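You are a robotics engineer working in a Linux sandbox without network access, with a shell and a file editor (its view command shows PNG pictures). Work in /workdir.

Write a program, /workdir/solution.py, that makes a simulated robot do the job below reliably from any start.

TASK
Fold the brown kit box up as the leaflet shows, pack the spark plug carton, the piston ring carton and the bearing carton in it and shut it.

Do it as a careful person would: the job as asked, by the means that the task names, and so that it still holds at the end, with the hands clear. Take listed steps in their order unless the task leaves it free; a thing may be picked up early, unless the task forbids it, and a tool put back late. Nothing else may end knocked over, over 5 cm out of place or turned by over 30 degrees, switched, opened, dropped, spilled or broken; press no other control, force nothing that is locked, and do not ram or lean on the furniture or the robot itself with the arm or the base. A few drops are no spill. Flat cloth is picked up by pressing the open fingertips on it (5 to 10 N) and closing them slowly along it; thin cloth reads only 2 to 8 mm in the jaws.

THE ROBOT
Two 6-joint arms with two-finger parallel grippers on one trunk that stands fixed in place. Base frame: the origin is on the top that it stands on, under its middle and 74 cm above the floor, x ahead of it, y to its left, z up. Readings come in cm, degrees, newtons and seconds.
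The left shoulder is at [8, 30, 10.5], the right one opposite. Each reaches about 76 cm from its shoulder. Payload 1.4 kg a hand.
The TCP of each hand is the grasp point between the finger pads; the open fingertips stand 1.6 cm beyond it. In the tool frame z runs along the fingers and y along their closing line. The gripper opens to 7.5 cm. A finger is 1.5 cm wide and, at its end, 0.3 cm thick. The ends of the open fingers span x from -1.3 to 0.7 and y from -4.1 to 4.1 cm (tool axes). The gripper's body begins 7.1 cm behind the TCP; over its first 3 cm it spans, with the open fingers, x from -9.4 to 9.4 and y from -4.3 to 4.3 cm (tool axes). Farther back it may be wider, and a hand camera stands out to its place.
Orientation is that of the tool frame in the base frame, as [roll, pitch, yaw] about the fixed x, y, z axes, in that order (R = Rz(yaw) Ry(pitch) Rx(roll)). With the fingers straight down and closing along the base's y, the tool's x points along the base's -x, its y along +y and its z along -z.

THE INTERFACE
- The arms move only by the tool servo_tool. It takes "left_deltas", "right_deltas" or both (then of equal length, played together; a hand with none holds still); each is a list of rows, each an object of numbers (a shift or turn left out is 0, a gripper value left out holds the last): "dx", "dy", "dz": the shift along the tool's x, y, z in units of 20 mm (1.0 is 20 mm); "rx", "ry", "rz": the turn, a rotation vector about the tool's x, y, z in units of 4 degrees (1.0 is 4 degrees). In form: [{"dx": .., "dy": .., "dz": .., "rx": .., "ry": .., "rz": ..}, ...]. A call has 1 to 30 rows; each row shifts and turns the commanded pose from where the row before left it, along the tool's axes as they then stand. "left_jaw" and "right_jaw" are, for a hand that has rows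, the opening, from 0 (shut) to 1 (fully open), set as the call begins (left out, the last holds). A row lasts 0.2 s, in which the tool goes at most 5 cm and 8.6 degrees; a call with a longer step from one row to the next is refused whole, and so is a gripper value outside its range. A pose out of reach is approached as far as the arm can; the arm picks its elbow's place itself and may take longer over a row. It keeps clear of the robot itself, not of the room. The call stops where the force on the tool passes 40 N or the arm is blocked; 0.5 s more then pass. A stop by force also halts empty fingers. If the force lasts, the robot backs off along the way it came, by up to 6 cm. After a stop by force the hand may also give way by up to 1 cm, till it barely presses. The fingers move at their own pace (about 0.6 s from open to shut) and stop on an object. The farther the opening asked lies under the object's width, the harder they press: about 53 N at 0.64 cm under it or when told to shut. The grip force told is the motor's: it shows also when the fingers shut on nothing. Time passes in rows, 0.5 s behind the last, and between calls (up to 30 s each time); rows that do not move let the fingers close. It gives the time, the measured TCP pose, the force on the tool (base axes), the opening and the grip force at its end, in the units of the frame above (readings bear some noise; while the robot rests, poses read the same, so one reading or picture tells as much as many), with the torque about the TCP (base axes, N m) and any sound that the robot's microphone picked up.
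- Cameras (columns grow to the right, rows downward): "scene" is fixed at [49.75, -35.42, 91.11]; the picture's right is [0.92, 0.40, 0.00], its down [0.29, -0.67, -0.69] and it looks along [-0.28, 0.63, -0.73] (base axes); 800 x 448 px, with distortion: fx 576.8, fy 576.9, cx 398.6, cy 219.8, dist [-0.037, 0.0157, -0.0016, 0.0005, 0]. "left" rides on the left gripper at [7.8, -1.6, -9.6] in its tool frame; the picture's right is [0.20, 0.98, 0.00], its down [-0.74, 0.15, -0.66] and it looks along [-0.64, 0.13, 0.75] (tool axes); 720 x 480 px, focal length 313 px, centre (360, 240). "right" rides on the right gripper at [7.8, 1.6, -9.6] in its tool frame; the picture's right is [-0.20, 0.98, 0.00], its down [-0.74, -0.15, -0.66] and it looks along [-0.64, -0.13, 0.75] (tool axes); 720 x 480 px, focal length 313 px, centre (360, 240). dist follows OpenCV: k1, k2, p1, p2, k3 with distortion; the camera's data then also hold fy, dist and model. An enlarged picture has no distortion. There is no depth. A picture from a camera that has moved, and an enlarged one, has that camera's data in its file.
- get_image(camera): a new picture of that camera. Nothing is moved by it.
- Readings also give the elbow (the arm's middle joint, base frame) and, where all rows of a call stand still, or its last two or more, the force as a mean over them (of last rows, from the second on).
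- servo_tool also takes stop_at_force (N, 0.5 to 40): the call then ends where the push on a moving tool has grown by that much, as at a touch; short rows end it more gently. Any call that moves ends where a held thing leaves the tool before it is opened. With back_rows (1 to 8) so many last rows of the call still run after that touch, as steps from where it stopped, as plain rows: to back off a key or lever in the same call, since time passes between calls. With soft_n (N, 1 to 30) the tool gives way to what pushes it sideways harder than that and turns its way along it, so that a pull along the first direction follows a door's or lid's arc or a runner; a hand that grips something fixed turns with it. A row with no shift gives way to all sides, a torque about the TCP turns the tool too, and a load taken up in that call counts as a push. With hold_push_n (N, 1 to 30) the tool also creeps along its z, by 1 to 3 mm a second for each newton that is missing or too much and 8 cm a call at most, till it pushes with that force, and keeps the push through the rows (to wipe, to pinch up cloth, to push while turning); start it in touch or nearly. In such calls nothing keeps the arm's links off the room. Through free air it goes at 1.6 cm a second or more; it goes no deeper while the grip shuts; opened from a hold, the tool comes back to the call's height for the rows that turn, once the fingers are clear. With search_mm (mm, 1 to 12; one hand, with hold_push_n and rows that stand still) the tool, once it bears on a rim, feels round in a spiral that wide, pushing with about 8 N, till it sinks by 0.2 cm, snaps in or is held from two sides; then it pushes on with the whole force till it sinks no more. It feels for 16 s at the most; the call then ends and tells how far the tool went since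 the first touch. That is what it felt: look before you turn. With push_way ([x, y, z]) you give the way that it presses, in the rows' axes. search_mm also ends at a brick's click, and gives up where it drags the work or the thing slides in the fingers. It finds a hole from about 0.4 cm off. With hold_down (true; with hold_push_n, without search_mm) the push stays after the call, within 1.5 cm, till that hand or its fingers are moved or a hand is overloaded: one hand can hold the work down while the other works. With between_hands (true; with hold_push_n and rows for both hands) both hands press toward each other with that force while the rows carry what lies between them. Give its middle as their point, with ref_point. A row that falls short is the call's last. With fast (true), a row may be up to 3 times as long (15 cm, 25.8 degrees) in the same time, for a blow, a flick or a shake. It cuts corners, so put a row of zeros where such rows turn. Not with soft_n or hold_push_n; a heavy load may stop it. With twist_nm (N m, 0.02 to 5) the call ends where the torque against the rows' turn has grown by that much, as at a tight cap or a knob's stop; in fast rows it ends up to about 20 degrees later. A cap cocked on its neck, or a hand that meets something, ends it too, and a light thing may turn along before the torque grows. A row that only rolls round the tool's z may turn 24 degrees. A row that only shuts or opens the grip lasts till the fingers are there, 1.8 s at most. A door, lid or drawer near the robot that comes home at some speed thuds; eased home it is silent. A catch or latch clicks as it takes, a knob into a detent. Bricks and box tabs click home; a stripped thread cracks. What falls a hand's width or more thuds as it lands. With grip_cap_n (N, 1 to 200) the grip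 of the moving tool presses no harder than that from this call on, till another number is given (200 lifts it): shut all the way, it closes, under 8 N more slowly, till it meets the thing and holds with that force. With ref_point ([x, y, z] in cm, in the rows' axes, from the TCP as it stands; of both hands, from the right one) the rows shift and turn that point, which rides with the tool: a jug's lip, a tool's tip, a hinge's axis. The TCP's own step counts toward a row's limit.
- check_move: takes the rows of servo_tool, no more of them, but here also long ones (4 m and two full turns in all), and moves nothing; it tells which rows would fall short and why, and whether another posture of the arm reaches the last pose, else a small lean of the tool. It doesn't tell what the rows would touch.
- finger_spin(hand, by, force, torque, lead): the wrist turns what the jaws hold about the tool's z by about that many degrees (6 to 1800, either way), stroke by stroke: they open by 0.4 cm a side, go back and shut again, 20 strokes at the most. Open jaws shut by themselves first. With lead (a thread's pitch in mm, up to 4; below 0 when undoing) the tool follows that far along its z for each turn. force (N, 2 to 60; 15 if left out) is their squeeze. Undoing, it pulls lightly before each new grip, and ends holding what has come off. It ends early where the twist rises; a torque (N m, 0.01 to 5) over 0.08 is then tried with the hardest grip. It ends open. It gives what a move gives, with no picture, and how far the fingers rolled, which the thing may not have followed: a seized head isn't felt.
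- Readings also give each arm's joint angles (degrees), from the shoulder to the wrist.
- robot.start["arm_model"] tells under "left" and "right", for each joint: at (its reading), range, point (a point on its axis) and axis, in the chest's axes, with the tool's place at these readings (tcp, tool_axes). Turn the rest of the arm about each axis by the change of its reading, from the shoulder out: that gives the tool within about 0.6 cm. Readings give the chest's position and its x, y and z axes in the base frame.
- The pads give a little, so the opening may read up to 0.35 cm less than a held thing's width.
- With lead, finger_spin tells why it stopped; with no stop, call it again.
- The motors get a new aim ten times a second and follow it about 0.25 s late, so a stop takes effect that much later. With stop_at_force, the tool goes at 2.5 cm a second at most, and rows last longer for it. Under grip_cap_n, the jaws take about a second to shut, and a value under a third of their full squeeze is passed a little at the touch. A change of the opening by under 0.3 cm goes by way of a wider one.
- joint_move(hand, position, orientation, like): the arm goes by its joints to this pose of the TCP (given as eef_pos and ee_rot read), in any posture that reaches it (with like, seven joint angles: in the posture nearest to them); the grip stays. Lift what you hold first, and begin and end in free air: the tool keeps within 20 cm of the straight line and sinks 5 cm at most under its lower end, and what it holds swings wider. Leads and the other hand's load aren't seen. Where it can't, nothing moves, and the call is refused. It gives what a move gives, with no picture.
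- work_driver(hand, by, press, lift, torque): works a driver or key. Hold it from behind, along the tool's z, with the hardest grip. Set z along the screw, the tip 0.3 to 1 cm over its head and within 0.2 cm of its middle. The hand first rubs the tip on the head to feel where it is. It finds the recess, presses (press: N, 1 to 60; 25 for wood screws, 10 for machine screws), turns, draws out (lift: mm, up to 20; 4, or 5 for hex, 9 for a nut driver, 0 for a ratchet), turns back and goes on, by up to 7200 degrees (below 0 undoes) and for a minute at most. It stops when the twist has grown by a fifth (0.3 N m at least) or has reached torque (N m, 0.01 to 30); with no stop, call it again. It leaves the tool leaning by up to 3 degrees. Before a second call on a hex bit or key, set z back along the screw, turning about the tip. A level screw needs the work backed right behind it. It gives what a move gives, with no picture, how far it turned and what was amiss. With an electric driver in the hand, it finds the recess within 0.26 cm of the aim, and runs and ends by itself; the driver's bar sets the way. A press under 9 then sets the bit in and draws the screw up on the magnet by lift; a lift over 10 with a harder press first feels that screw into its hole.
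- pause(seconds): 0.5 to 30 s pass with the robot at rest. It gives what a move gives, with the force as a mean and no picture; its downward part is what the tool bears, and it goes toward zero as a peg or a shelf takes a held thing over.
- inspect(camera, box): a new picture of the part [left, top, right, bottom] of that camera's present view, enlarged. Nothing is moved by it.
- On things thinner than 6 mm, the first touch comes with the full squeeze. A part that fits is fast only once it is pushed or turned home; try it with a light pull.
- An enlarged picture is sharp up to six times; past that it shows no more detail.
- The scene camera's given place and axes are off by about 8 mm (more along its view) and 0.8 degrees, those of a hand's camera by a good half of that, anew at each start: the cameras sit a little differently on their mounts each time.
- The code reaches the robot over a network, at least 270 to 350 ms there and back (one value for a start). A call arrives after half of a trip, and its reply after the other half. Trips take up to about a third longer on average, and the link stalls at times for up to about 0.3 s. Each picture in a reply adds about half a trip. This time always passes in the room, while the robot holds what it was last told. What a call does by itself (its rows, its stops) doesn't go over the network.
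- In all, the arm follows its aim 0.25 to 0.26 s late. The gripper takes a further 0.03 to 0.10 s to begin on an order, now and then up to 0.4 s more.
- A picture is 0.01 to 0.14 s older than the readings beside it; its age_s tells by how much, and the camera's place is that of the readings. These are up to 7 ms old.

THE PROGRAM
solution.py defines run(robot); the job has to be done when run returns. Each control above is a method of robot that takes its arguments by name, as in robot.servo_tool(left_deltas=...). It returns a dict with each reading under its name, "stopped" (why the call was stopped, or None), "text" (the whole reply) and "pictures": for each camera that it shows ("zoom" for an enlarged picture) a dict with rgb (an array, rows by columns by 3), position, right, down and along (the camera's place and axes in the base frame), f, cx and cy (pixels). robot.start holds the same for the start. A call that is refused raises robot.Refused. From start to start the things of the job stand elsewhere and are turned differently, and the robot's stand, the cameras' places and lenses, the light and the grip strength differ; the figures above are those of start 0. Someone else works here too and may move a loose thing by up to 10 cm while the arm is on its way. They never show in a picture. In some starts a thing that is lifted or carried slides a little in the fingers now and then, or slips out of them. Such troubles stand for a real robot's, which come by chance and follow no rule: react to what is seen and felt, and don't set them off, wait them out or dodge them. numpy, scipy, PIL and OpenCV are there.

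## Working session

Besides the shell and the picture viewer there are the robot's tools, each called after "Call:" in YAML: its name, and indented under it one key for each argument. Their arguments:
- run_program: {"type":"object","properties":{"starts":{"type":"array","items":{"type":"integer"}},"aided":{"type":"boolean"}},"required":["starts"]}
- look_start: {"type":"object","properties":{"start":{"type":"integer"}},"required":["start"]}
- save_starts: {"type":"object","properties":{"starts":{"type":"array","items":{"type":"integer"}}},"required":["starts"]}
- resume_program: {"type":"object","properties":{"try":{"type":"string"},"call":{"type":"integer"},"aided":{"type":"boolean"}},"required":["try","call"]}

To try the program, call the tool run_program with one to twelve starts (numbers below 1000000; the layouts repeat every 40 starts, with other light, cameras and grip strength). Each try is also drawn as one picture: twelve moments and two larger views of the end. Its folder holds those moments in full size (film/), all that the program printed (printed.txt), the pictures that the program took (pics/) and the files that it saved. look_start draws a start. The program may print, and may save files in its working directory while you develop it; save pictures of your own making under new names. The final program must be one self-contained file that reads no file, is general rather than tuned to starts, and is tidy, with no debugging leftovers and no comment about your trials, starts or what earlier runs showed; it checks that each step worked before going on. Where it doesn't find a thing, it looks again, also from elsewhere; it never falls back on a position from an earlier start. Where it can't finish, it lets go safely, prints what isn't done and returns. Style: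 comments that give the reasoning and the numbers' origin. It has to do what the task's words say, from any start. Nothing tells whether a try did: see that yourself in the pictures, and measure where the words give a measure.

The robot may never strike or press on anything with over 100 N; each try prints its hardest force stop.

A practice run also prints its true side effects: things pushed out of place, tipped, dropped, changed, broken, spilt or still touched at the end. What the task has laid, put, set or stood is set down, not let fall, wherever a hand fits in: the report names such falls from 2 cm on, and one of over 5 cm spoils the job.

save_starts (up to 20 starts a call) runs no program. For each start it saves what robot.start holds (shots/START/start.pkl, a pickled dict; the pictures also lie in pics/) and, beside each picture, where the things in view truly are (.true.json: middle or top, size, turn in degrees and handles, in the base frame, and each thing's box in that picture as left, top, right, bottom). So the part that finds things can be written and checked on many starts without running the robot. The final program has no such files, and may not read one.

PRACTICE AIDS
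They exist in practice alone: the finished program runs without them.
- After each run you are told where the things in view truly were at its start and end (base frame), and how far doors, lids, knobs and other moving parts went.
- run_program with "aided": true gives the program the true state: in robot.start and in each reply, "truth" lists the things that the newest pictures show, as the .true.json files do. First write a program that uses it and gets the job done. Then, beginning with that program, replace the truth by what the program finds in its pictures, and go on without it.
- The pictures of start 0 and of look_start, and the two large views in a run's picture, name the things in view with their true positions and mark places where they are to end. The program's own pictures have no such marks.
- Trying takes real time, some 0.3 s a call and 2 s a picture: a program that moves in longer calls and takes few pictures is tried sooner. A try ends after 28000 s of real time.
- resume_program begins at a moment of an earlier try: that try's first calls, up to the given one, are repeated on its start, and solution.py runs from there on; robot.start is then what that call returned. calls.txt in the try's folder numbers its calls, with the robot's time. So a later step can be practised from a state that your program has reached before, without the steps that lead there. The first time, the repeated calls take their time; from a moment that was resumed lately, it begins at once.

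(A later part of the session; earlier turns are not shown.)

```bash
cd /workdir && grep -n "def raise_lid" -A48 runs/055_start0/solution.py; ./olq 55:9 | tail -40
```

```text
1277:def raise_lid(box, hand, flip, tilt, front_flip, front_tilt):
1278-    hold, other, at = Hold(CREASES["back wall"], flip, tilt), OTHER[hand], partial(behind_lid, flip, tilt)
1279-    wall, lid, flap = (box.angles[name] for name in ("back wall", "lid", "lid flap"))
1280-
1281-    def on_front(y, z, push=(0, 0, 0)):
1282-        return Hold(pose(rot(Z, 90)), front_flip, front_tilt).at(y, 0, z, -60, push=push)
1283-
1284-    def under_flap(wall, force=0):
1285-        bend = wall * 13 / 12
1286-        return hold.at(*chain((WALL, wall), (LID, bend), (1.4, bend + flap), (0.3, bend + flap - 90)),
1287-                       min(62, 48 + wall / 2), push=chain((force, wall + 90), (-2.5 * force, wall)))
1288-
1289-    steps = []
1290-    if wall + lid < 125:
1291-        steps += [Step(other, [on_front(-5.2, 9)], jaw=0),
1292-                  Step(other, [on_front(-5.2, 6), on_front(-5.2, 5.7, (2, 0, -14))], step=1.5, still=1)]
1293-    release = [Step(other, [on_front(-5.2, 6.2), on_front(-11, 7.5)])] if steps else []
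1294-    if wall < 15:
1295-        steps += [Step(hand, [hold.at(23, 0, 7, 48), moved(under_flap(wall), planar(0, 2.5, 0))], jaw=0),
1296-                  Step(hand, [under_flap(wall)] + [under_flap(angle, 1.4) for angle in np.linspace(wall, 80, 8)], still=8),
1297-                  Step(hand, [under_flap(45, 0.7), under_flap(24, 0.3), at(18, 0, 15.5, 0, 0)])]
1298-        wall = 15
1299-    start, (y, z) = at(wall, lid, 11, 2.8, 0), flap_edge(box.folded(RAISED))
1300-    return steps + [
1301-        Step(hand, [moved(start, planar(0, 5, 0)), start], jaw=0),
1302-        Step(hand, [at(*each) for each in np.linspace((wall, lid, 11), (90, min(lid + 9, 60), 9.5), 5)]
1303-             + [at(91, angle) for angle in (20, 32, 42) if angle > lid + 9]),
1304-        *release,
1305-        Step(hand, [at(90, 60)], step=1, still=1),
1306-        Step(other, [before_flap(y - 4, z - 1)], jaw=4)]
1307-
1308-
1309-def tuck_flap(box, hand):
1310-    y, z = flap_edge(box) - (0, 1)
1311-    return [Step(hand, [before_flap(y - 4, z), before_flap(y - 1.2, z)], exact=True),
1312-            Step(hand, [before_flap(y, z), before_flap(y / 2 - 2.4, z / 4 + 5.25, 2.5), before_flap(-4.6, 7, 4)], step=1)]
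1313-
1314-
1315-def press_home(hand, flip, tilt):
1316-    at = partial(behind_lid, flip, tilt)
1317-    return [Step(hand, [at(85, 80, force=7, inward=2)], step=1),
1318-            Step(OTHER[hand], [before_flap(-9, 7.5)]),
1319-            Step(hand, [at(90, 92, force=8)], step=1, still=14),
1320-            Step(hand, [at(90, 90, off=1, force=0), at(90, 90, off=8, force=0)])]
1321-
1322-
1323-def shut_lid(box, hand, flip, tilt, *front):
1324-    return raise_lid(box, hand, flip, tilt, *front) + tuck_flap(box.folded(RAISED), OTHER[hand]) + press_home(hand, flip, tilt)
1325-
[55:9] == 0 find the things and make call 0 clock 0; 12 search [19.3,-5.3,60]; 24 [19.6,-5.3,58.3] d[-0.6,0.1,0.3]; 26 yellow [34.9,19.2,-91.5]; 28 blue [27.1,19,-271.5]; 30 green [18.7,19.4,-88.5]; 32 black [26.6,19.4,-90]; 32 MT [29.5,31,-90]; 41 black [29.2,30.6,-88.5]; 43 [19.6,-5.3,58.2] d[-0.6,0.1,0.2]; 43 MB [22,0,60]; 51 [21.6,-1.1,61.8] d[-0.6,0.2,-0.2]; 68 [21.6,-1.1,61.6] d[-0.6,0.2,-0.4]; errors [0.2,0.2,0.1,0.5,-0.1,-3.2,-0.2,0,0.1,-0.1,-0.7,0,-0,-0.1,-0.1,-0,0.1,0.2] [-0.4,0.8,0.4,1.4,-0.7,1.8,0.2,-0,-0.1,-0.3,-1,-0,0.1,0,0.4,-0.1,0.1,0.1]; == 1 raise the sides call 68 clock 184; 68 > pu rs L 1 -10 0 4.0; 81 [21.4,-1.4,61] rs=18(18); 81 > pu rs L 1 -10 0 3.9; 93 [21.6,-1.2,61.2] rs=30(30); 93 > co rs L 1 0 0 4.1; 106 [21.3,-1.4,61.1] rs=63(64); 106 MB [24,-6,44]; 116 [24.6,-6.4,44.3]; 116 > co rs L 1 -20 0 4.0; 128 [24.2,-7,44.5] rs=90(88) rbe=-18(-19); 128 > pu iw R -1 0 0 3.7; 140 [23.7,-6.6,44.6] iw=17(12); 140 > pu iw R -1 0 -1.8 6.1; 152 [23.5,-6.5,44.5] iw=27(25); 152 > pu ls L -1 10 0 1.8; 165 [24.4,-4.9,45.7] ls=19(17); 165 MB [24,-2,76]; 175 [23.7,-1.1,76]; 175 > co ls R -1 0 0 2.7; 188 [23.6,0.5,76.6] ls=60(60); 188 MB [24,-2,132]; 199 [24.2,-2.4,132.1]; 199 > co ls R -1 20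 3 2.0; 212 [23.9,-2.6,132.1] ls=88(89) lfe=-19(-21) lbe=-22(-21); == 2 fold the ears in call 212 clock 557; 212 > set_wall ls R -1 0 0 3.6; 222 [24.2,-2.7,132.2] ls=81(81); 222 MB [26,0,148]; 233 [26.1,0.5,148.2]; 233 > wipe_ear lbe R 1 20 4.0; 247 [25.6,0.7,148.3] ls=76(76) lbe=98(94); 247 > set_wall rs L 1 20 0 3.3; 257 [25.5,1.3,149.1] rs=81(82); 257 MB [30,2,-180]; 267 [30.7,1.7,179.9] iw=30(25); 267 > wipe_ear rbe R 1 20 4.9; 282 [30.5,1.5,179.7] rs=78(78) rbe=91(92); 282 > wipe_ear lfe L -1 20 3.0; 298 [30.6,1.6,179.6] ls=74(75) lfe=94(95); 298 > wipe_ear rfe L -1 20 3.5; 312 [30.5,1.6,179.7] rs=81(79) rfe=90(92); == 3 roll the front wall over and lock it call 312 clock 803; 312 > lead_front  L 1 -10 3.7; 335 [30.5,1.5,179.9] fw=44(45) wt=4(2) iw=19(19); 335 > crease_top  L 1 -20 2 1.9; 352 [30.8,1.5,179.7] fw=34(34) wt=63(56) iw=8(15); 352 > set_wall ls L 1 -35 0 2.2; 362 [30.2,1.5,180.4] wt=63(56) iw=8(15) ls=89(90); 362 > set_wall rs L -1 0 0 3.2; 372 [30.8,1.5,180.8] wt=65(56) iw=8(15) rs=89(89); 372 MB [30,2,-180]; 382 [30,2.2,180.3] wt=66(56) iw=9(15); 382 > roll_front  L 1 -10 3.7; !395 ['heard: click, click']; 407 [29.8,2.1,179.6] fw=90(90) wt=64(82) iw=101(97) lfe=97(90); == 4 fold the lid's wings and flap call 407 clock 1060; 407 > pu llw R -1 -10 0 2.8; 422 [28.9,2.3,176.5] llw=18(19); 422 > pu llw R -1 0 0 2.7; 436 [28.3,2.4,175.1] llw=30(30) lfe=97(90); 436 MB [32,6,148]; 447 [32.5,6.4,148.6]; 447 > co llw R -1 20 0 3.2; 462 [32.1,6.2,149.3] llw=64(65); 462 > co llw R -1 12 0.5 1.9; 474 [32,6.3,149.9] llw=92(93); 474 > pu rlw R 1 10 0 2.6; 489 [32.4,6.5,151.9] rlw=22(22); 489 MB [34,10,-180]; 500 [35.7,8.9,179.2] lfe=96(90) rfe=95(90); 500 MB [34,10,-180]; 510 [33.4,10.8,180.5]; 510 > co rlw R 1 0 0 2.9; 524 [34.1,10.4,179.8] rlw=63(63) rfe=95(90); 524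 MB [32,10,164]; 535 [33,9.7,165.9] d[0.1,-0.9,0.2] lfe=97(90) rfe=95(90); 535 MB [24,10,-164]; 537 GLANCE fails; Backing off: the box is no longer where it was; 540 [33.1,10.5,165.7] lfe=97(90) rfe=95(90); 549 [24.9,9.8,195.5] fw=84(90) lfe=99(90); 549 > co rlw L -1 20 -0.5 0.8; 561 [25.5,9.6,195.7] lfe=98(90); 561 > pu lf R -1 0 -3 2.8; 574 [25.5,9.4,195.6] lf=19(19) lfe=98(90); 574 > co lf R -1 0 0 4.7; 588 [25.3,9.6,195.8] lf=63(63) lfe=98(90); == 5 pack the spark plug carton call 588 clock 1580; 590 yellow [37.4,30.7,-88.5]; 592 [25.5,9.7,195.4] lfe=97(90); 597 yellow [37.3,30.5,-90]; 617 yellow [26.4,6.2,15.4]; == 6 pack the piston ring carton call 617 clock 1635; 619 blue [29.7,30.6,1.5]; 621 [25.5,9.2,195.8]; 626 blue [29.5,30.2,1.5]; 644 blue [28.4,11.2,-74.7]; == 7 pack the bearing carton call 644 clock 1681; 646 green [21.2,30.4,-90]; 648 [25.2,9.5,195.9] lfe=95(90); 652 green [20.9,30.7,-87] d[-0.2,0.4,2.4]; 669 green [21.6,10,101.9] d[0.1,0.1,-3.8]; == 8 shut the lid call 669 clock 1730; 669 MB [28,8,-172]; 679 [29,7.8,188.8] d[0.4,-0.6,0.1] fw=84(90) wt=88(82); 679 > shut_lid  R -1 20 -1 0 2.6; 693 glance [28.6,8.2,189.4] iw=96(90) bw=-4(-0); !694 ['left hand OOR row 10 (row 10: the arm would meet the other arm; short by 0.4 cm and 0.0 degrees)']; !695 ['left hand OOR row 1 (row 1: the arm would meet the other arm; short by 1.3 cm and 1.0 degrees)']; !696 ['left hand OOR row 1 (row 1: the arm would meet the other arm; short by 1.2 cm and 1.0 degrees)']; 706 [28.8,8.4,190] iw=97(90) bw=0(-0) lid=26(25) lf=61(63); 706 > shut_lid  R -1 20 -1 0 2.6; 720 glance [28.5,8.4,190] iw=98(90) bw=-2(0); !721 ['left hand OOR row 8 (row 8: the arm would meet the other arm; short by 0.8 cm and 0.0 degrees)']; !722 ['left hand OOR row 1 (row 1: the arm would meet the other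 arm; short by 1.2 cm and 1.0 degrees)']; !723 ['left hand OOR row 1 (row 1: the arm would meet the other arm; short by 1.1 cm and 1.0 degrees)']; 730 [28.6,8.4,190.1] iw=97(90) bw=0(0) lid=17(18) lf=57(60); 730 > shut_lid  R -1 20 -1 0 2.6; 744 glance [28.5,8.5,189.9] iw=96(90) bw=-1(0); !745 ['left hand OOR row 7 (row 7: the arm would meet the other arm; short by 1.1 cm and 0.0 degrees)']; 755 [28.7,8.5,190.1] bw=-0(0) lid=16(16) lf=57(58); 755 > shut_lid  R -1 20 -1 0 2.6; 769 glance [28.5,8.6,189.9] bw=-1(-0); !770 ['left hand OOR row 7 (row 7: the arm would meet the other arm; short by 0.4 cm and 0.0 degrees)']; 780 [28.6,8.6,190] bw=-0(-0) lid=14(15) lf=54(55); 780 > shut_lid  R -1 20 -1 0 2.6; !787 ['row 3 R: force 40 N']; 798 [28.3,10.5,191] bw=1(0) lid=15(17) lf=54(54); TROUBLE the lid does not stay shut
```

```bash
cd /workdir && cat lj.py; grep -n "rest\|plast" sim.py | head -30; cat tr.py
```

```text
"""lj.py LAYOUTS [k=v ...]: the whole job on the replica; logs in /tmp/lj/N/out.txt"""
import sys,os,runpy,subprocess,time,multiprocessing as mp
os.environ['OMP_NUM_THREADS']=os.environ['OPENBLAS_NUM_THREADS']='1'
sys.path.insert(0,'/workdir');import sim
P={k:eval(v) for k,v in (a.split('=',1) for a in sys.argv[2:])}
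S=f'/tmp/lj{os.getpid()}.py';subprocess.run(['/workdir/mk','',P.get('x','/dev/null'),S])
def one(n):
    d=f'/tmp/lj/{n}';os.makedirs(d,exist_ok=True);os.chdir(d);t=time.time()
    b,tr=sim.layout(n)
    if tr==(25,45,0): tr=(26,b[1]+35,40)
    g=runpy.run_path(S,dict(P=dict(P,n=n),Sim=sim.Sim));r=g['setup']() if 'setup' in g else sim.Sim(b,tr,err=P.get('err',0),seed=n);g['run'](r);r.film()
    L=open('out.txt').read();return f'{n} {time.time()-t:.0f}s '+' '.join(f'{k}:{L.count(k)}' for k in('move box',' > ','Backing','TOUCH','TIGHT') if k in L)+' '+' '.join(l[:400 if l[0]!='E' else 14] for l in L.split('\n') if l.startswith(('TROUBLE','RES') if 'RES' in L else ('DONE','TROUBLE','END')))
N=eval(sys.argv[1])
with mp.Pool(2,maxtasksperchild=1) as p:
    for o in p.imap(one,N): print(o,flush=True)
137:    def fold(s,rest,lock=False):
138:        for n,a in rest.items():
from cl import *
# tr.py RUN:START:lo:hi names : true angles over time
short = lambda n: ''.join(w[0] for w in n.split()) if n != 'lid' else n
for a in sys.argv[2:]:
    r,s,lo,hi=a.split(':');d,L=load(r,s);last={};o=[]
    for n,e in enumerate(L['log'],L['call']):
        c={short(k):t['now'] for k,t in e['truth'].items() if 'now' in t and short(k) in sys.argv[1].split(',') and abs(t['now']-last.get(short(k),999))>.45}
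        if c and int(lo)<=n<=int(hi): last.update(c);o.append(f'{n}:'+','.join(f'{k}={v}' for k,v in c.items()))
    print(a,*o)
```

```bash
cd /workdir && cat sim.py
```

```text
"""local replica: python3 sim.py START [solution.py]"""
import mujoco,numpy as np,json,glob,sys,os,runpy,cv2,pickle,collections
from scipy.spatial.transform import Rotation as Rot
from kin import ik,fk
import plan
S=lambda *a:' '.join('%.6f'%(v/100) for v in np.ravel(a))
SD={'left':1,'right':-1}
def model(box,tray,mu=.8,mf=1.,kc=.02):
    meshes=[];H={}
    def prism(name,P,o):
        P=np.array(P,float)-o
        if len(P)==2: return f'<geom name="{name}" class="card" type="box" pos="{S(*P.mean(0),0)}" size="{S(*abs(P[1]-P[0])/2,.15)}"/>'
        meshes.append(f'<mesh name="{name}" vertex="{S([[*p,z] for p in P for z in(-.15,.15)])}"/>');return f'<geom name="{name}" class="card" type="mesh" mesh="{name}"/>'
    def panel(name,o,po,axis,P,length,kids=''):
        H[name]=length
        return f'<body name="{name}" pos="{S(o[0]-po[0],o[1]-po[1],0)}"><joint name="{name}" axis="{axis}" stiffness="{kc*length}" damping="{.0004*length}" armature="{3e-6*length}" frictionloss="{.048*kc*length}" solimpfriction=".999 .9999 .001" solreffriction=".004 1" range="-90 178"/>{prism(name,P,o)}{kids}</body>'
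    b=''.join(prism(f'base{i}',P,(0,0)) for i,P in enumerate(([(-9.15,-6.03),(9.15,6.9)],[(-9.15,-6.9),(9.15,-6.48)])));wings=''
    for n,s in(('left',-1),('right',1)):
        o=(9.15*s,0)
        ears=''.join(panel(f'{n} {m} ear',(9.15*s,6.57*t),o,f'{t} 0 0',np.array([(10,6.57),(9.4,7.3),(9.4,12.55),(13.25,12.55),(14.3,10.55),(14.3,6.57)])*(s,t),4.9) for m,t in(('front',-1),('back',1)))
        b+=panel(n+' side',o,(0,0),f'0 {-s} 0',[(9.15*s,-6.57),(14.46*s,6.57)],13.1,ears)
        wings+=panel(n+' lid wing',(8.68*s,18),(0,12.22),f'0 {-s} 0',np.array([(8.7,12.9),(10.3,13.7),(11.7,15.2),(13.2,17.8),(13.2,22.55),(8.7,24.3)])*(s,1),11.4)
    b+=panel('front wall',(0,-6.9),(0,0),'-1 0 0',[(-9.25,-6.9),(9.25,-12.21)],18.4,panel('wall top',(0,-12.21),(0,-6.9),'-1 0 0',[(-8.85,-12.21),(8.85,-12.88)],17.7,panel('inner wall',(0,-12.88),(0,-12.21),'-1 0 0',[(-8.82,-12.88),(8.82,-12.88),(8.55,-17.95),(-8.55,-17.95)],17.6,''.join(prism(f'tab{k}',[(3.3*k,-17.95),(6.75*k,-18.25)],(0,-12.88)) for k in(1,-1)))))
    b+=panel('back wall',(0,6.9),(0,0),'1 0 0',[(-9.15,6.9),(9.15,12.22)],18.3,panel('lid',(0,12.22),(0,6.9),'1 0 0',[(-8.68,12.22),(8.68,25.02)],17.6,wings+panel('lid flap',(0,25.02),(0,12.22),'1 0 0',[(-8.2,25.02),(8.2,25.02),(7.05,29.5),(-7.05,29.5)],16.4)))
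    w=f'<body name="base" pos="{S(box[0],box[1],.15)}" euler="0 0 {box[2]}"><freejoint name="base"/>{b}</body>'
    rim=''.join(f'<geom type="box" pos="{S(x,y,.5)}" size="{S(a,c,.5)}" mass=".02" rgba=".2 .2 .2 1"/>' for x,y,a,c in((6.35,0,.15,12.5),(-6.35,0,.15,12.5),(0,12.35,6.5,.15),(0,-12.35,6.5,.15)))
    w+=f'<body name="spares tray" pos="{S(tray[0],tray[1],0)}" euler="0 0 {tray[2]}"><freejoint/><geom type="box" pos="0 0 .002" size=".065 .125 .002" mass=".1" rgba=".2 .2 .2 1"/>{rim}</body>'
    a=np.radians(tray[2])
    for n,y,sz,c in(('spark plug',8.2,(8.6,2.2,2.2),'1 1 0'),('piston ring',.4,(5.6,5.6,1.7),'0 0 1'),('bearing',-8,(4.4,3.4,2),'0 1 0')):
        w+=f'<body name="{n} carton" pos="{S(tray[0]-y*np.sin(a),tray[1]+y*np.cos(a),.4+sz[2]/2)}" euler="0 0 {tray[2]}"><freejoint/><geom type="box" size="{S(np.array(sz)/2)}" mass=".06" rgba="{c} 1"/></body>'
    eq=act=''
    for k in(1,-1): meshes.append(f'<mesh name="f{k}" vertex="{S([(x,k*y,1.6-z) for x,t,z in((.6,.3,0),(-.6,.3,0),(.7,1.7,5.6),(-5.6,1,5.6),(-2,2,5.6),(.7,2.2,8.7),(-6.5,2.2,8.7)) for y in(0,t)])}"/>')
    for h,s in SD.items():
        def link(i,pos,ax,m,com,fr,kids):
            sp=''.join(f'<geom class="arm" size="{S(p[3])}" pos="{S(p[:3]*(1,s,1)+((4.4,0,16.6) if i==6 else 0))}"/>' for p in plan.P[plan.L==i] if not(i==6 and p[2]>-6))
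            return f'<body name="{h}{i}" pos="{S(pos)}" gravcomp="1"><joint name="{h}{i}" axis="{ax}" armature="{.032 if i<4 else .002}" frictionloss="{fr}" damping="{5 if i<4 else 1.5}" solimpfriction=".99 .999 .001"/><inertial pos="{S(com)}" mass="{m}" diaginertia=".001 .001 .001"/>{sp}{kids}</body>'
        f=''.join(f'<body name="{h} finger{k}" pos=".044 0 .166" gravcomp="1"><joint name="{h}f{k}" type="slide" axis="0 {k} 0" range="0 .0375" armature="1" damping="30" solreflimit=".005 1"/><geom class="arm" type="mesh" mesh="f{k}" mass=".07" priority="2" friction="{mf} .003" condim="4" rgba=".3 .3 .35 1"/></body>' for k in(1,-1))
        e=np.radians(13.76)
        w+=link(1,(6,30*s,10.5),'0 0 1',.3,(0,0,0),.45,link(2,(2,0,0),'0 1 0',1.4,(0,0,13),.7,link(3,(0,0,26.4),'0 1 0',1,(-5,0,12),.8,link(4,(-25.23*np.sin(e),0,25.23*np.cos(e)),'0 1 0',.45,(-4,0,6),.1,link(5,(0,0,7.4),'-1 0 0',.4,(0,0,1),.06,link(6,(0,0,0),'0 0 1',.6,(0,0,7),.05,f))))))
        eq+=f'<joint joint1="{h}f1" joint2="{h}f-1" solref=".004 1" solimp=".99 .999 .001"/>'
        act+=''.join(f'<position joint="{h}{i}" kp="{80 if i<4 else 10}"/>' for i in range(1,7))+f'<position joint="{h}f1" kp="30000" kv="300" forcerange="-80 80"/>'
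    eq+=''.join(f'<joint name="{n}" joint1="{n}" polycoef="1.5708 0 0 0 0" active="false" solref=".005 1" solimp=".99 .999 .001"/>' for n in('front wall','wall top','inner wall'))
    xml=f'''<mujoco><option timestep=".002" cone="elliptic" impratio="10" integrator="implicitfast" noslip_iterations="2"><flag multiccd="enable"/></option><default><geom friction=".4" solref=".005 1" solimp=".98 .999 .001" contype="1" conaffinity="3"/><default class="card"><geom density="200" friction="{mu}" rgba=".8 .6 .35 1"/></default><default class="arm"><geom contype="2" conaffinity="0" rgba=".7 .7 .8 1"/></default></default>
<asset>{''.join(meshes)}</asset><worldbody><geom type="plane" size="1 1 1" priority="1" rgba=".5 .55 .5 1"/><geom class="arm" type="cylinder" size=".022 .3" pos="0 0 .31"/>{w}</worldbody><equality>{eq}</equality><actuator>{act}</actuator></mujoco>'''
    return mujoco.MjModel.from_xml_string(xml),H
def layout(n):
    T={}
    for f in glob.glob(f'/workdir/shots/{n%40}/pics/*.true.json'):
        for t in json.load(open(f))['things']: T[t['name']]=t
    g=lambda k:(*T[k]['centre'][:2],T[k]['yaw']) if k in T else (25,45,0)
    return g('brown kit box'),g('spares tray')
class Sim:
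    class Refused(Exception):pass
    def __init__(s,box,tray,err=0,seed=0,**k):
        s.m,s.len=model(box,tray,**k);s.H=list(s.len);s.kc=k.get('kc',.02);s.peak=np.zeros(len(s.H));m=s.m;s.ji=[m.joint(n).id for n in s.H];s.d=d=mujoco.MjData(m);s.hi=np.array([m.joint(n).qposadr[0] for n in s.H]);s.rng=np.random.default_rng(seed)
        s.qi={h:[m.joint(f'{h}{i}').qposadr[0] for i in range(1,7)] for h in SD};s.ci={'left':0,'right':7};s.cmd={};s.jaw={h:1 for h in SD}
        s.off={h:s.rng.normal(0,1,3)*err*(1,1,.6) if 0 else s.rng.normal(0,1,3)*err*np.array([1,1,.6]) for h in SD}
        for h in SD:
            s.cmd[h]=fk(np.array([.5,25.3,76.8,78.6,89.6,.6]),SD[h]);d.qpos[s.qi[h]]=d.ctrl[s.ci[h]:s.ci[h]+6]=s.toq(s.cmd[h],h)
            d.joint(h+'f1').qpos=d.joint(h+'f-1').qpos=d.ctrl[s.ci[h]+6]=.0375
        s.frames=[];s.touch=collections.Counter();s.snd='';s.worst=9;s.wait(.1);s.start=s.rep()
    def toq(s,T,h):
        T=T.copy();T[:3,3]+=s.off[h];q=np.radians(ik(T,SD[h])[0]);k=SD[h];return np.array([-q[0]*k,q[1],q[2],q[3],k*(q[4]-np.pi/2),-k*q[5]])
    def read(s,h):
        q=np.degrees(s.d.qpos[s.qi[h]]);k=SD[h];q=np.array([-q[0]*k,q[1],q[2],q[3],90+k*q[4],-k*q[5]]);T=fk(q,k);T[:3,3]-=s.off[h];return T,q
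    def wait(s,t,goal={}):
        m,d=s.m,s.d;n=max(1,round(t/.02));c0=d.ctrl.copy()
        for i in range(n):
            for h in SD:
                c=s.ci[h]
                if h in goal: d.ctrl[c:c+6]=c0[c:c+6]+(goal[h]-c0[c:c+6])*(i+1)/n
                x=d.joint(h+'f1').qpos[0];lim=m.actuator_forcerange[c+6,1]/30000+.0012
                d.ctrl[c+6]=np.clip(d.ctrl[c+6]+np.clip((s.jaw[h]*.0375 if s.jaw[h] else -.003)-d.ctrl[c+6],-.0012,.0012),x-lim,x+lim)
            mujoco.mj_step(m,d,10)
            a=np.degrees(d.qpos[s.hi]);r=np.degrees(m.qpos_spring[s.hi])
            s.peak=np.maximum(s.peak,abs(a));el=19+.32*np.maximum(s.peak,28);Ty=s.kc*.575*np.array([s.len[n] for n in s.H])*(1+.25*np.clip((70-s.peak)/40,0,1))
            r=r+np.maximum(a-el-r,0)*.01;r=np.where(a>-12,np.clip(r,a-el*1.15,np.maximum(a+16,0)),np.minimum(r,a+28))
            m.qpos_spring[s.hi]=np.radians(r);m.jnt_stiffness[s.ji]=Ty/np.radians(el)
            if not s.__dict__.get('clicked'):
                g=lambda n:np.degrees(d.joint(n).qpos[0]);f,t,w=g('front wall'),g('wall top'),g('inner wall')
                if f>83 and f+t+w>267 and t>78: s.clicked=1;s.snd='\nsound: click'
            if i%5==4:
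                for j,c in enumerate(d.contact):
                    f=np.zeros(6);mujoco.mj_contactForce(m,d,j,f);a,b=sorted(m.body(m.geom_bodyid[g]).name for g in c.geom)
                    if (a[-1].isdigit() and 'finger' not in a or b[-1].isdigit() and 'finger' not in b) and f[0]>.05: s.touch[a,b]=max(s.touch[a,b],round(float(f[0]),1))
    def contacts(s):
        m,d=s.m,s.d;o=collections.Counter()
        for j,c in enumerate(d.contact):
            f=np.zeros(6);mujoco.mj_contactForce(m,d,j,f);o['/'.join(sorted(m.body(m.geom_bodyid[g]).name for g in c.geom))]+=f[0]
        return {k:round(float(v),1) for k,v in o.items() if v>.3 and 'world' not in k and 'tray' not in k}
    def rep(s,text=''):
        m,d=s.m,s.d;r=dict(stopped=None,clock=d.time,pictures={},truth=[])
        if s.touch: text+='\nARM TOUCH '+str(dict(s.touch));s.touch.clear()
        r['text']='clock'+text+s.snd;s.snd=''
        for h in SD:
            T,q=s.read(h);jp,jr=np.zeros((2,3,m.nv));mujoco.mj_jac(m,d,jp,jr,T[:3,3]/100,m.body(h+'6').id);dof=[m.joint(f'{h}{i}').dofadr[0] for i in range(1,7)];c=s.ci[h]
            F=-np.linalg.solve(np.r_[jp,jr][:,dof].T,d.actuator_force[c:c+6])
            r.update({h+'_eef_pos':T[:3,3].round(2).tolist(),h+'_ee_rot':Rot.from_matrix(T[:3,:3]).as_euler('xyz',degrees=True).round(1).tolist(),h+'_contact_force':F[:3].round(1).tolist(),h+'_ft_torque':F[3:].round(2).tolist(),h+'_opening':round(float(d.joint(h+'f1').qpos[0])*200,2),h+'_grasp_force':round(abs(float(d.actuator_force[c+6]))/2,1),h+'_joint angles':np.insert(q,2,0).tolist()})
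        for n in['base','spares tray','spark plug carton','piston ring carton','bearing carton']:
            R=d.body(n).xmat.reshape(3,3);r['truth'].append(dict(name=n.replace('base','brown kit box'),centre=(d.body(n).xpos*100).round(1).tolist(),yaw=round(float(np.degrees(np.arctan2(R[1,0],R[0,0])))),tilt=round(float(np.degrees(np.arccos(min(1,R[2,2])))))))
        r['truth']+=[dict(name='brown kit box '+n,now=round(float(np.degrees(d.qpos[i])),1)) for n,i in zip(s.H,s.hi)]
        return r
    def servo_tool(s,**k):
        hs=[h for h in SD if h+'_deltas' in k];s.wait(.15);text='';worst=(.5,'')
        for h in hs:
            s.jaw[h]=k.get(h+'_jaw',s.jaw[h])
            if 'grip_cap_n' in k: s.m.actuator_forcerange[s.ci[h]+6]=np.array([-2,2])*min(42,k['grip_cap_n'])
        assert len(k[hs[0]+'_deltas'])<=30
        for i in range(len(k[hs[0]+'_deltas'])):
            for h in hs:
                r=k[h+'_deltas'][i];D=np.eye(4);D[:3,3]=[2*r.get(a,0) for a in('dx','dy','dz')];v=[4*r.get(a,0) for a in('rx','ry','rz')];D[:3,:3]=Rot.from_rotvec(v,degrees=True).as_matrix()
                if np.linalg.norm(v)>8.6 or np.linalg.norm(D[:3,3])>5: raise s.Refused('row too long')
                s.cmd[h]=s.cmd[h]@D;mg,q=plan.margins([s.cmd[h]],SD[h]);ap=plan.apart([s.cmd['left']],[s.cmd['right']])[0]
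                worst=min(worst,(min(mg.min(),ap),f'\nTIGHT {h} row {i} q{q[0].round()} joint,reach,own {mg[0].round(1)} apart {ap:.1f}'))
                if mg[0,:2].min()<0: text='\n'+h+' hand out of reach'
            if text:
                for h in hs: s.cmd[h]=s.read(h)[0]
                break
            s.wait(.2,{h:s.toq(s.cmd[h],h) for h in hs})
        s.wait(.25);r=s.rep(text+worst[1]);s.wait(.15);return r
    def pause(s,seconds): s.wait(min(seconds,2));return s.rep()
    def get_image(s,camera): s.wait(.2);return dict(s.rep(),pictures={camera:None})
    def check_move(s,**k): return dict(text='every row is in reach')
    def snap(s,label='',az=-30,el=20,dist=55,at=(0,0,5),fov=38):
        """view in the box frame: az 0 looks from +x"""
        m,d=s.m,s.d;R=d.body('base').xmat.reshape(3,3);yaw=np.arctan2(R[1,0],R[0,0]);a,e=np.radians(az)+yaw,np.radians(el);w,h=320,240
        u=-np.array([np.cos(a)*np.cos(e),np.sin(a)*np.cos(e),np.sin(e)]);p=d.body('base').xpos+Rot.from_euler('z',yaw).apply(at)/100-u*dist/100
        rt=np.cross(u,[0,0,1]);rt/=np.linalg.norm(rt);dn=np.cross(u,rt);f=w/2/np.tan(np.radians(fov/2));xx,yy=np.meshgrid(np.arange(w)-w/2,np.arange(h)-h/2)
        V=(u+xx[...,None]*rt/f+yy[...,None]*dn/f).reshape(-1,3);g=np.zeros(w*h,'i4');D=np.zeros(w*h);N=np.zeros(w*h*3)
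        for i in range(m.ngeom): n=m.body(m.geom_bodyid[i]).name;m.geom_group[i]=3 if n[-1] in'12345' and 'finger' not in n or m.geom_type[i]==5 else 0
        mujoco.mj_multiRay(m,d,p,V.ravel(),np.array([1,1,1,0,0,0],'u1'),1,-1,g,D,N,w*h,10)
        im=(m.geom_rgba[g,2::-1]*(.55+.45*N.reshape(-1,3)@(-u*.4+rt*.45+[0,0,.7]))[:,None]*255).clip(0,255).reshape(h,w,3).astype('u1');g=g.reshape(h,w)
        im[1:][g[1:]!=g[:-1]]=0;im[:,1:][g[:,1:]!=g[:,:-1]]=0;im=np.ascontiguousarray(im);cv2.putText(im,label,(3,14),0,.45,(0,255,255),1);s.frames.append(im)
    def film(s):
        F=s.frames
        if F: F=F+[F[0]*0]*(-len(F)%4);cv2.imwrite('/workdir/v/a.png',np.vstack([np.hstack(F[i:i+4]) for i in range(0,len(F),4)]))
    def fold(s,rest,lock=False):
        for n,a in rest.items():
            for k,i in zip(s.H,s.hi):
                if k.endswith(n): s.d.qpos[i],s.m.qpos_spring[i]=np.radians(np.broadcast_to(a,2));s.peak[s.H.index(k)]=(abs(np.ravel(a)[-1])+19)/.68
        s.d.eq_active[-3:]=lock;s.wait(.5);s.start=s.rep()
```

```bash
cd /workdir && for s in 0 7 24 19; do grep -n "shut_lid" runs/055_start$s/out.txt | head -2; done; python3 tr.py bw,lid,lf 55:9:679:722; python3 tr.py bw,lid,lf 55:0:500:900 55:7:500:900 55:24:500:900 55:19:500:900 | cut -c1-1400
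```

```text
130:681 > shut_lid  right -1 20 -1 0 room 2.6
144:735 > shut_lid  left 1 -20 1 0 room 2.6
150:761 > shut_lid  left 1 -20 1 0 room 2.6
156:801 > shut_lid  left 1 -20 1 0 room 2.6
154:715 > shut_lid  right -1 20 -1 0 room 2.6
159:737 > shut_lid  right -1 20 -1 0 room 2.5
55:9:679:722 679:lf=63.1,lid=-0.0 680:bw=0.0 688:lf=64.0,lid=2.8 694:lid=25.3 699:lf=63.4 714:lf=56.8,lid=8.3 715:lid=11.2,lf=60.2 721:lid=17.7
55:0:500:900 500:lid=0.0,lf=0.9,bw=-0.0 550:lf=47.5 551:lf=21.3 564:lf=68.9 565:lf=33.1 575:lf=32.3 578:lf=50.0 579:lf=112.4 581:lf=76.9,lid=1.8,bw=0.8 582:lf=64.8,lid=0.0,bw=-0.0 677:bw=-0.7 678:bw=-0.0 688:bw=14.5,lid=-1.8 689:lf=56.5,lid=-3.5 690:lf=54.8,lid=-2.4 691:lid=41.6,bw=90.6 693:lid=59.8 699:lid=60.6,lf=106.1 700:lf=109.9,lid=80.4,bw=86.7 701:lid=90.7,lf=88.8,bw=87.5 702:lid=93.8,lf=86.2,bw=89.2 703:lf=84.6,lid=95.1,bw=87.8
55:7:500:900 500:lid=0.1,lf=0.6,bw=-0.0 514:bw=-0.9 515:bw=-0.3 538:bw=-0.8 539:bw=-0.3 600:lf=50.0 601:lf=25.2 612:lf=47.9 613:lf=112.2 615:lf=79.4 616:lf=64.6 742:bw=13.8 743:lf=56.6,lid=-3.4 744:lid=-2.4 745:lid=42.4,bw=90.5 747:lid=60.9 752:lf=112.5 753:lf=109.9,lid=80.9,bw=86.5 754:lid=93.7,lf=86.1,bw=87.7 755:lid=92.5,lf=87.7,bw=90.5 756:lf=84.9,lid=94.9,bw=87.8
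55:24:500:900 500:bw=-0.0 508:lid=-0.0,lf=0.5 526:bw=-0.9 527:bw=-0.2 550:bw=-0.8 551:bw=-0.2 575:bw=-0.7 576:bw=-0.2 587:lid=-0.5 603:lid=0.1 610:lf=19.2 632:lf=65.0 633:lf=33.3 644:lf=50.3 645:lf=111.0 647:lf=76.3,lid=1.3,bw=0.9 648:lf=63.9,lid=-0.0,bw=0.0 757:bw=1.6 758:bw=0.0 768:lf=75.1,lid=13.2 769:lf=64.1,lid=-0.3 771:lid=39.7 772:lid=39.1,bw=90.6 773:lid=39.7 779:lf=132.9 780:lf=133.7 781:lf=82.9 782:lf=94.9 783:lid=28.7,lf=75.4,bw=83.8 784:lf=74.9 785:lid=19.8,bw=45.4 796:bw=44.5 800:lf=74.1 808:lid=39.8 809:lid=39.2,bw=90.6 810:lid=39.8 814:lf=104.9 815:lf=139.3 816:lf=78.9 817:lf=83.9 818:lid=29.3,lf=78.3 819:bw=88.0 820:lid=19.3 830:bw=43.8 856:lid=39.4 857:bw=90.6 862:lf=104.3 863:lf=140.2 864:lf=90.7 865:lf=100.8 866:lid=29.1,lf=80.6 867:bw=87.7 868:lid=19.3 874:bw=43.8
55:19:500:900 500:lid=-0.0,lf=0.2,bw=-0.0 546:bw=-0.8 547:bw=-0.2 560:lid=-0.6 561:lid=-0.0 603:lf=2.1 606:lf=45.8 607:lf=18.4 618:lf=65.7 619:lf=31.1 630:lf=49.4 631:lf=112.3 633:lf=77.4,lid=1.5,bw=0.4 634:lf=64.7,lid=0.0,bw=-0.1 711:bw=-0.8 712:bw=-0.0 722:bw=3.0 724:lf=65.3,lid=0.7 725:bw=1.6,lid=28.7 744:bw=2.3,lf=64.8,lid=29.6 745:lf=57.6,lid=8.2 746:lf=56.8,lid=7.4 747:bw=1.0,lid=16.6 769:lf=25.7,lid=-0.0 770:lid=9.3 771:lf=46.7,lid=8.7 772:lid=6.4,lf=58.9 773:bw=2.5,lid=17.4 780:lf=60.0 792:bw=1.0,lid=15.6 793:lf=56.1,lid=7.8 794:lid=6.0,lf=60.6 795:lid=16.5 802:lf=60.0 818:lf=55.6,lid=7.6 819:lid=5.0,lf=59.4 820:lid=21.0 827:lf=60.0
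```

```bash
cd /workdir && mkdir -p old && rm -rf old/src12 && cp -r src old/src12 && cat ed.py && cat src/a_arm.py | sed -n 1,252p
```

```text
def sub(f,a,b):
    f=f if '/' in f or '.' in f else __import__('glob').glob(f'/workdir/src/{f}_*.py')[0]
    t=open(f).read();assert t.count(a)==1,(f,a,t.count(a));open(f,'w').write(t.replace(a,b))
def put(f,a,b,new):
    f=f if '/' in f or '.' in f else __import__('glob').glob(f'/workdir/src/{f}_*.py')[0]
    t=open(f).read();assert t.count(a)==1,(f,a,t.count(a));i=t.index(a);j=t.index(b,i) if b else len(t);open(f,'w').write(t[:i]+new+t[j:])
"""Folds the brown kit box up, packs the three cartons and shuts the lid.

Lengths are in cm, angles in degrees, forces in N. A pose is a 4 x 4 matrix.
"""
import itertools
import re
from collections import Counter, namedtuple
from contextlib import suppress
from functools import cached_property, partial

import cv2
import numpy as np
from scipy import ndimage
from scipy.spatial.transform import Rotation

# ---------------------------------------------------------------- geometry

X, Y, Z = np.eye(3)


def vec(*values):
    return np.array(values, float)


def choices(*lists):
    return list(itertools.product(*lists))


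def first(values):
    return values[0]


def rot(axis, angle):
    return cv2.Rodrigues(np.radians(angle) * np.asarray(axis, float))[0]


def pose(axes=np.eye(3), place=(0, 0, 0)):
    T = np.eye(4)
    T[:3, :3], T[:3, 3] = axes, place
    return T


def planar(x, y, yaw):
    return pose(rot(Z, yaw), (x, y, 0))


def place_of(T):
    return vec(T[0, 3], T[1, 3], atan2(T[1, 0], T[0, 0]))


def misplaced(error):
    """The pose for a shift and a rotation vector."""
    return pose(rot(error[3:], 1), error[:3])


def apply(T, points):
    return np.asarray(points, float) @ T[:3, :3].T + T[:3, 3]


def wrap(angle, period=360):
    return (angle + period / 2) % period - period / 2


def turn_vector(A, B):
    """The turn from pose A to pose B, about A's axes."""
    return Rotation.from_matrix(A[:3, :3].T @ B[:3, :3]).as_rotvec(degrees=True)


def between(A, B, share):
    return pose(A[:3, :3] @ rot(turn_vector(A, B), share), A[:3, 3] + share * (B[:3, 3] - A[:3, 3]))


def sin(angle):
    return np.sin(np.radians(angle))


def cos(angle):
    return np.cos(np.radians(angle))


def atan2(y, x):
    return np.degrees(np.arctan2(y, x))


# ---------------------------------------------------------------- the arms

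HANDS = ("left", "right")
SIDE = {"left": 1, "right": -1}
OTHER = {"left": "right", "right": "left"}
TIP = 1.6  # from the TCP to the fingertips
OPEN = 7.5
# The work keeps to this side of x = 44: farther out the bench ends, or the leaflet leans back.
FAR_LIMIT = 44

# Link lengths and joint ranges as robot.start["arm_model"] gives them. Both arms
# are written with the left arm's signs; the third of the seven readings never moves.
UPPER_ARM, FOREARM, FOREARM_KINK, WRIST, HAND_Z, HAND_X = 26.4, 25.23, 13.76, 7.4, 16.6, 4.4
JOINT_MIN = vec(-148, -88, 2, -88, 2, -118)
JOINT_MAX = vec(173, 118, 175, 88, 178, 118)
# N m per radian: the ratio of the torque readings to the joints' distance from their aim.
STIFFNESS = vec(80, 80, 80, 10, 10, 10)
# How far friction keeps each joint behind its aim in free air.
FRICTION_LAG = vec(0.2, 0.6, 0.4, 0.4, 0.4, 0.25)


def arm_root(hand):
    return vec(6, 30 * SIDE[hand], 10.5)


def joints(T, hand):
    """Joint angles for a TCP pose, or for many. Out of reach, the elbow comes out straight."""
    T = np.asarray(T)
    wrist = T[..., :3, :] @ vec(-HAND_X, 0, -HAND_Z, 1) - arm_root(hand)
    heading = atan2(wrist[..., 1], wrist[..., 0])
    # The parts of the tool's three axes that point away from the root, across that and up.
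    ahead, aside, up = np.moveaxis(T[..., :3, :3], (-2, -1), (0, 1))
    out, across = cos(heading) * ahead + sin(heading) * aside, cos(heading) * aside - sin(heading) * ahead
    pitch = atan2(out[2], -up[2])
    swing = atan2(across[2], np.hypot(out[2], up[2]))
    unrolled = -cos(pitch) * out - sin(pitch) * up
    roll = atan2(unrolled[1], unrolled[0])
    far, high = np.hypot(wrist[..., 0], wrist[..., 1]) - 2 - WRIST * sin(pitch), wrist[..., 2] + WRIST * cos(pitch)
    bend = (far ** 2 + high ** 2 - UPPER_ARM ** 2 - FOREARM ** 2) / (2 * UPPER_ARM * FOREARM)
    bend = np.degrees(np.arccos(np.clip(bend, -1, 1)))
    shoulder = atan2(far, high) - atan2(FOREARM * sin(bend), UPPER_ARM + FOREARM * cos(bend))
    elbow, side = bend + FOREARM_KINK, SIDE[hand]
    return np.stack([-side * heading, shoulder, elbow, 180 - pitch - shoulder - elbow, 90 + side * swing, side * roll], -1)


def link_frames(q, hand):
    """Frames (n, 7, 3, 4) of the root and the six links; mirror images for the right arm."""
    q = np.atleast_2d(q)[:, :, None]
    out, across = cos(q[:, 0]) * X - sin(q[:, 0]) * Y, sin(q[:, 0]) * X + cos(q[:, 0]) * Y

    def tilted(angle):
        return sin(angle) * out + cos(angle) * Z

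    upper, fore, last = np.cumsum(q[:, 1:4], 1).transpose(1, 0, 2)
    root = arm_root("left") + 0 * out
    shoulder = root + 2 * out
    elbow = shoulder + UPPER_ARM * tilted(upper)
    knuckle = elbow + FOREARM * tilted(fore - FOREARM_KINK)
    wrist = knuckle + WRIST * tilted(last)
    z = sin(q[:, 4]) * tilted(last) - cos(q[:, 4]) * across
    unrolled = tilted(last + 90)
    x = cos(q[:, 5]) * unrolled - sin(q[:, 5]) * np.cross(z, unrolled)
    links = [(X + 0 * out, Z + 0 * out, root), (out, Z + 0 * out, root),
             (tilted(upper + 90), tilted(upper), shoulder), (tilted(fore + 90), tilted(fore), elbow),
             (unrolled, tilted(last), knuckle), (unrolled, z, wrist), (x, z, wrist + HAND_Z * z + HAND_X * x)]
    frames = np.stack([np.stack([a, np.cross(c, a), c, p], 2) for a, c, p in links], 1)
    frames[:, :, 1] *= SIDE[hand]
    return frames


def tool_pose(q, hand):
    frame = link_frames(q, hand)[0, 6]
    return pose(frame[:, :3] * (1, SIDE[hand], 1), frame[:, 3])


def sag(q):
    """How far the arm's weight bends the joints beyond their readings; fitted to pictures of the flat blank."""
    lever = sin(q[1:4].sum())
    return vec(0, 0.5 * sin(q[1]), 0.3 * lever, 0.8 * lever, 0.4 * cos(q[4]), 0)


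def true_pose(q, errors, hand):
    """The TCP for read joint angles, given the errors of the six joints' zeros and of the root's place."""
    return misplaced(errors[6:12]) @ tool_pose(q + errors[:6] + sag(q), hand)


def reading_for(T, errors, hand):
    q = joints(np.linalg.inv(misplaced(errors[6:12])) @ T, hand) - errors[:6]
    return q - sag(q)


def give(q, hand, force, point):
    """How far the aim must lie beyond the postures q for the soft joints to push with force at a point of the tool."""
    point = np.c_[np.atleast_2d(point) * (1, SIDE[hand], 1), np.ones(len(q))]
    places = [np.einsum("nij,nj->ni", link_frames(q + nudge, hand)[:, 6], point) for nudge in (0, *0.01 * np.eye(6))]
    torques = np.stack([((place - places[0]) / 100 / np.radians(0.01) * force).sum(1) for place in places[1:]], 1)
    return np.degrees(torques / STIFFNESS)


# Balls (link, x, y, z, radius) that wrap both arms' feet, the pole between them, one arm, its hand and camera
# and, last, its open fingers. Their sizes are fitted to where check_move says that the arm meets the robot.
BALLS = np.array(
    [(0, 0, y + aside, -7.3, 4.7 if aside else 6) for y, aside in choices((0, -60), (0, 7.3, -7.3))]
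    + [(0, -6, -30, z - 10.5, 5 if z < 9 else 2.5) for z in range(4, 50, 4)] + [(0, 0, -60, 0, 7), (1, 1, 0, -0.3, 6)]
    + [(2, 0, 0, z, 4) for z in (0, 5, 10, 15, 20)] + [(2, 0, y, 26.4, 4) for y in (-1.5, 1.5)]
    + [(3, -3, 0, 2, 4)] + [(3, -6, 0, z, 3.2) for z in (6, 10, 14, 18)]
    + [(3, -6, y, 24.5, 3.2) for y in (-1.3, 1.3)]
    + [(4, 0, 0, 2, 3.2), (4, -4, 0, 3.5, 3), (4, -7, 0, 7.4, 3.2), (4, -4, 0, 7.4, 3.2)]
    + [(5, 0, 0, 0, 3.3), (5, 0, 0, 3, 3.2), (6, -4.4, 0, -11, 3.4)]
    + [(6, x, y, -8.6, 2.3) for x in (-7.5, -4, -0.5) for y in (-2.3, 2.3)]
    + [(6, 8.5, -2, -11, 2.1), (6, 4, -1, -12, 1.5)]
    + [(6, -2.5, y, -5.5, 2.2) for y in (-4, 4)] + [(6, 0, 0, 0, 1)]
    + [(6, x, y * side, z, radius) for side in (-1, 1)
       for x, y, z, radius in ((-0.7, 3.8, -0.2, 1.1), (-0.6, 4.6, -4.4, 1.5), (-7.2, 4.1, -6.5, 2.4))], float)
BALL_LINK, BALL_RADIUS = BALLS[:, 0].astype(int), BALLS[:, 4]
SPREAD = np.arange(len(BALLS)) >= len(BALLS) - 6
BULKY = (BALL_LINK > 2) & ((BALL_LINK < 6) | (BALLS[:, 3] < -7))  # from the forearm to the fingers' roots
ARM_BALLS, BODY_BALLS = BALL_LINK > 1, BALL_LINK < 3
# The distance at which two balls touch, for the pairs that count: an arm's hand against its own root and upper
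# arm, all of it against the rest of the robot. Where the hands work together, their scripts keep the fingers apart.
TOUCH = np.add.outer(BALL_RADIUS, BALL_RADIUS)
OWN_TOUCH = np.where((BALL_LINK[:, None] > 4) | (BALLS[:, 2] < -20), TOUCH, -99)[ARM_BALLS][:, BODY_BALLS]
ARMS_TOUCH = np.where((np.minimum.outer(BALL_LINK, BALL_LINK) > 3) & (SPREAD | SPREAD[:, None]),
                      -99, TOUCH)[ARM_BALLS][:, ARM_BALLS]


def ball_centres(q, hand):
    return (link_frames(q, hand)[:, BALL_LINK] @ np.insert(BALLS[:, 1:4, None], 3, 1, 1))[..., 0]


def least_gap(these, those, touch):
    """For each posture the least distance between two sets of points, less that at which each pair touches."""
    squares = (these ** 2).sum(2)[:, :, None] + (those ** 2).sum(2)[:, None] - 2 * these @ those.transpose(0, 2, 1)
    return (np.sqrt(abs(squares)) - touch).min((1, 2), initial=99)


def own_room(q, hand, only_aimed=False):
    """For each posture the least room, in cm, to the joints' stops (4 degrees count 1), to full stretch,
    to the robot itself and, if the arm really gets there, to what stands round the work."""
    q = np.atleast_2d(q)
    bend = q[:, 2] - FOREARM_KINK
    slack = UPPER_ARM + FOREARM - np.hypot(UPPER_ARM + FOREARM * cos(bend), FOREARM * sin(bend))
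    room = np.minimum(np.minimum(q - JOINT_MIN, JOINT_MAX - q).min(1) / 4, slack)
    fit = room > 0
    centres = ball_centres(q[fit], hand)
    own = least_gap(centres[:, ARM_BALLS], centres[:, BODY_BALLS], OWN_TOUCH)
    beyond = FAR_LIMIT + 3.5 + 0.6 * centres[..., 2] - centres[..., 0] - BALL_RADIUS
    above = 5 * (centres[..., 2] - BALL_RADIUS + 1)[:, BULKY]  # heights are known much better than the rest
    room[fit] = np.minimum(room[fit], own if only_aimed else np.c_[own, beyond, above].min(1))
    return room


def arms_gap(q):
    """The gap between the two arms, less 1 cm for their corners; q gives each one posture, or one for every moment."""
    return least_gap(*(ball_centres(q[hand], hand)[:, ARM_BALLS] for hand in HANDS), ARMS_TOUCH) - 1


def wrist_gap(q, hand, points):
    """For each posture the gap between the wrist, with the gripper's body and the camera, and its own set of points."""
    wrist = BULKY & (BALL_LINK > 3)
    return least_gap(points, ball_centres(q, hand)[:, wrist], BALL_RADIUS[wrist])


def finger_room(T, opening, points):
    """How far the nearest point lies outside the fingers: wedges, straight toward the camera and slanted away from it."""
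    x, y, z = apply(np.linalg.inv(T), points).T
    back, outside = TIP - z, abs(y) - opening / 2
    return np.max([-back, x - 0.7, -0.7 * (x + 0.6 + 0.9 * back), -outside, outside - 0.3 - 0.25 * back], 0).min()
```

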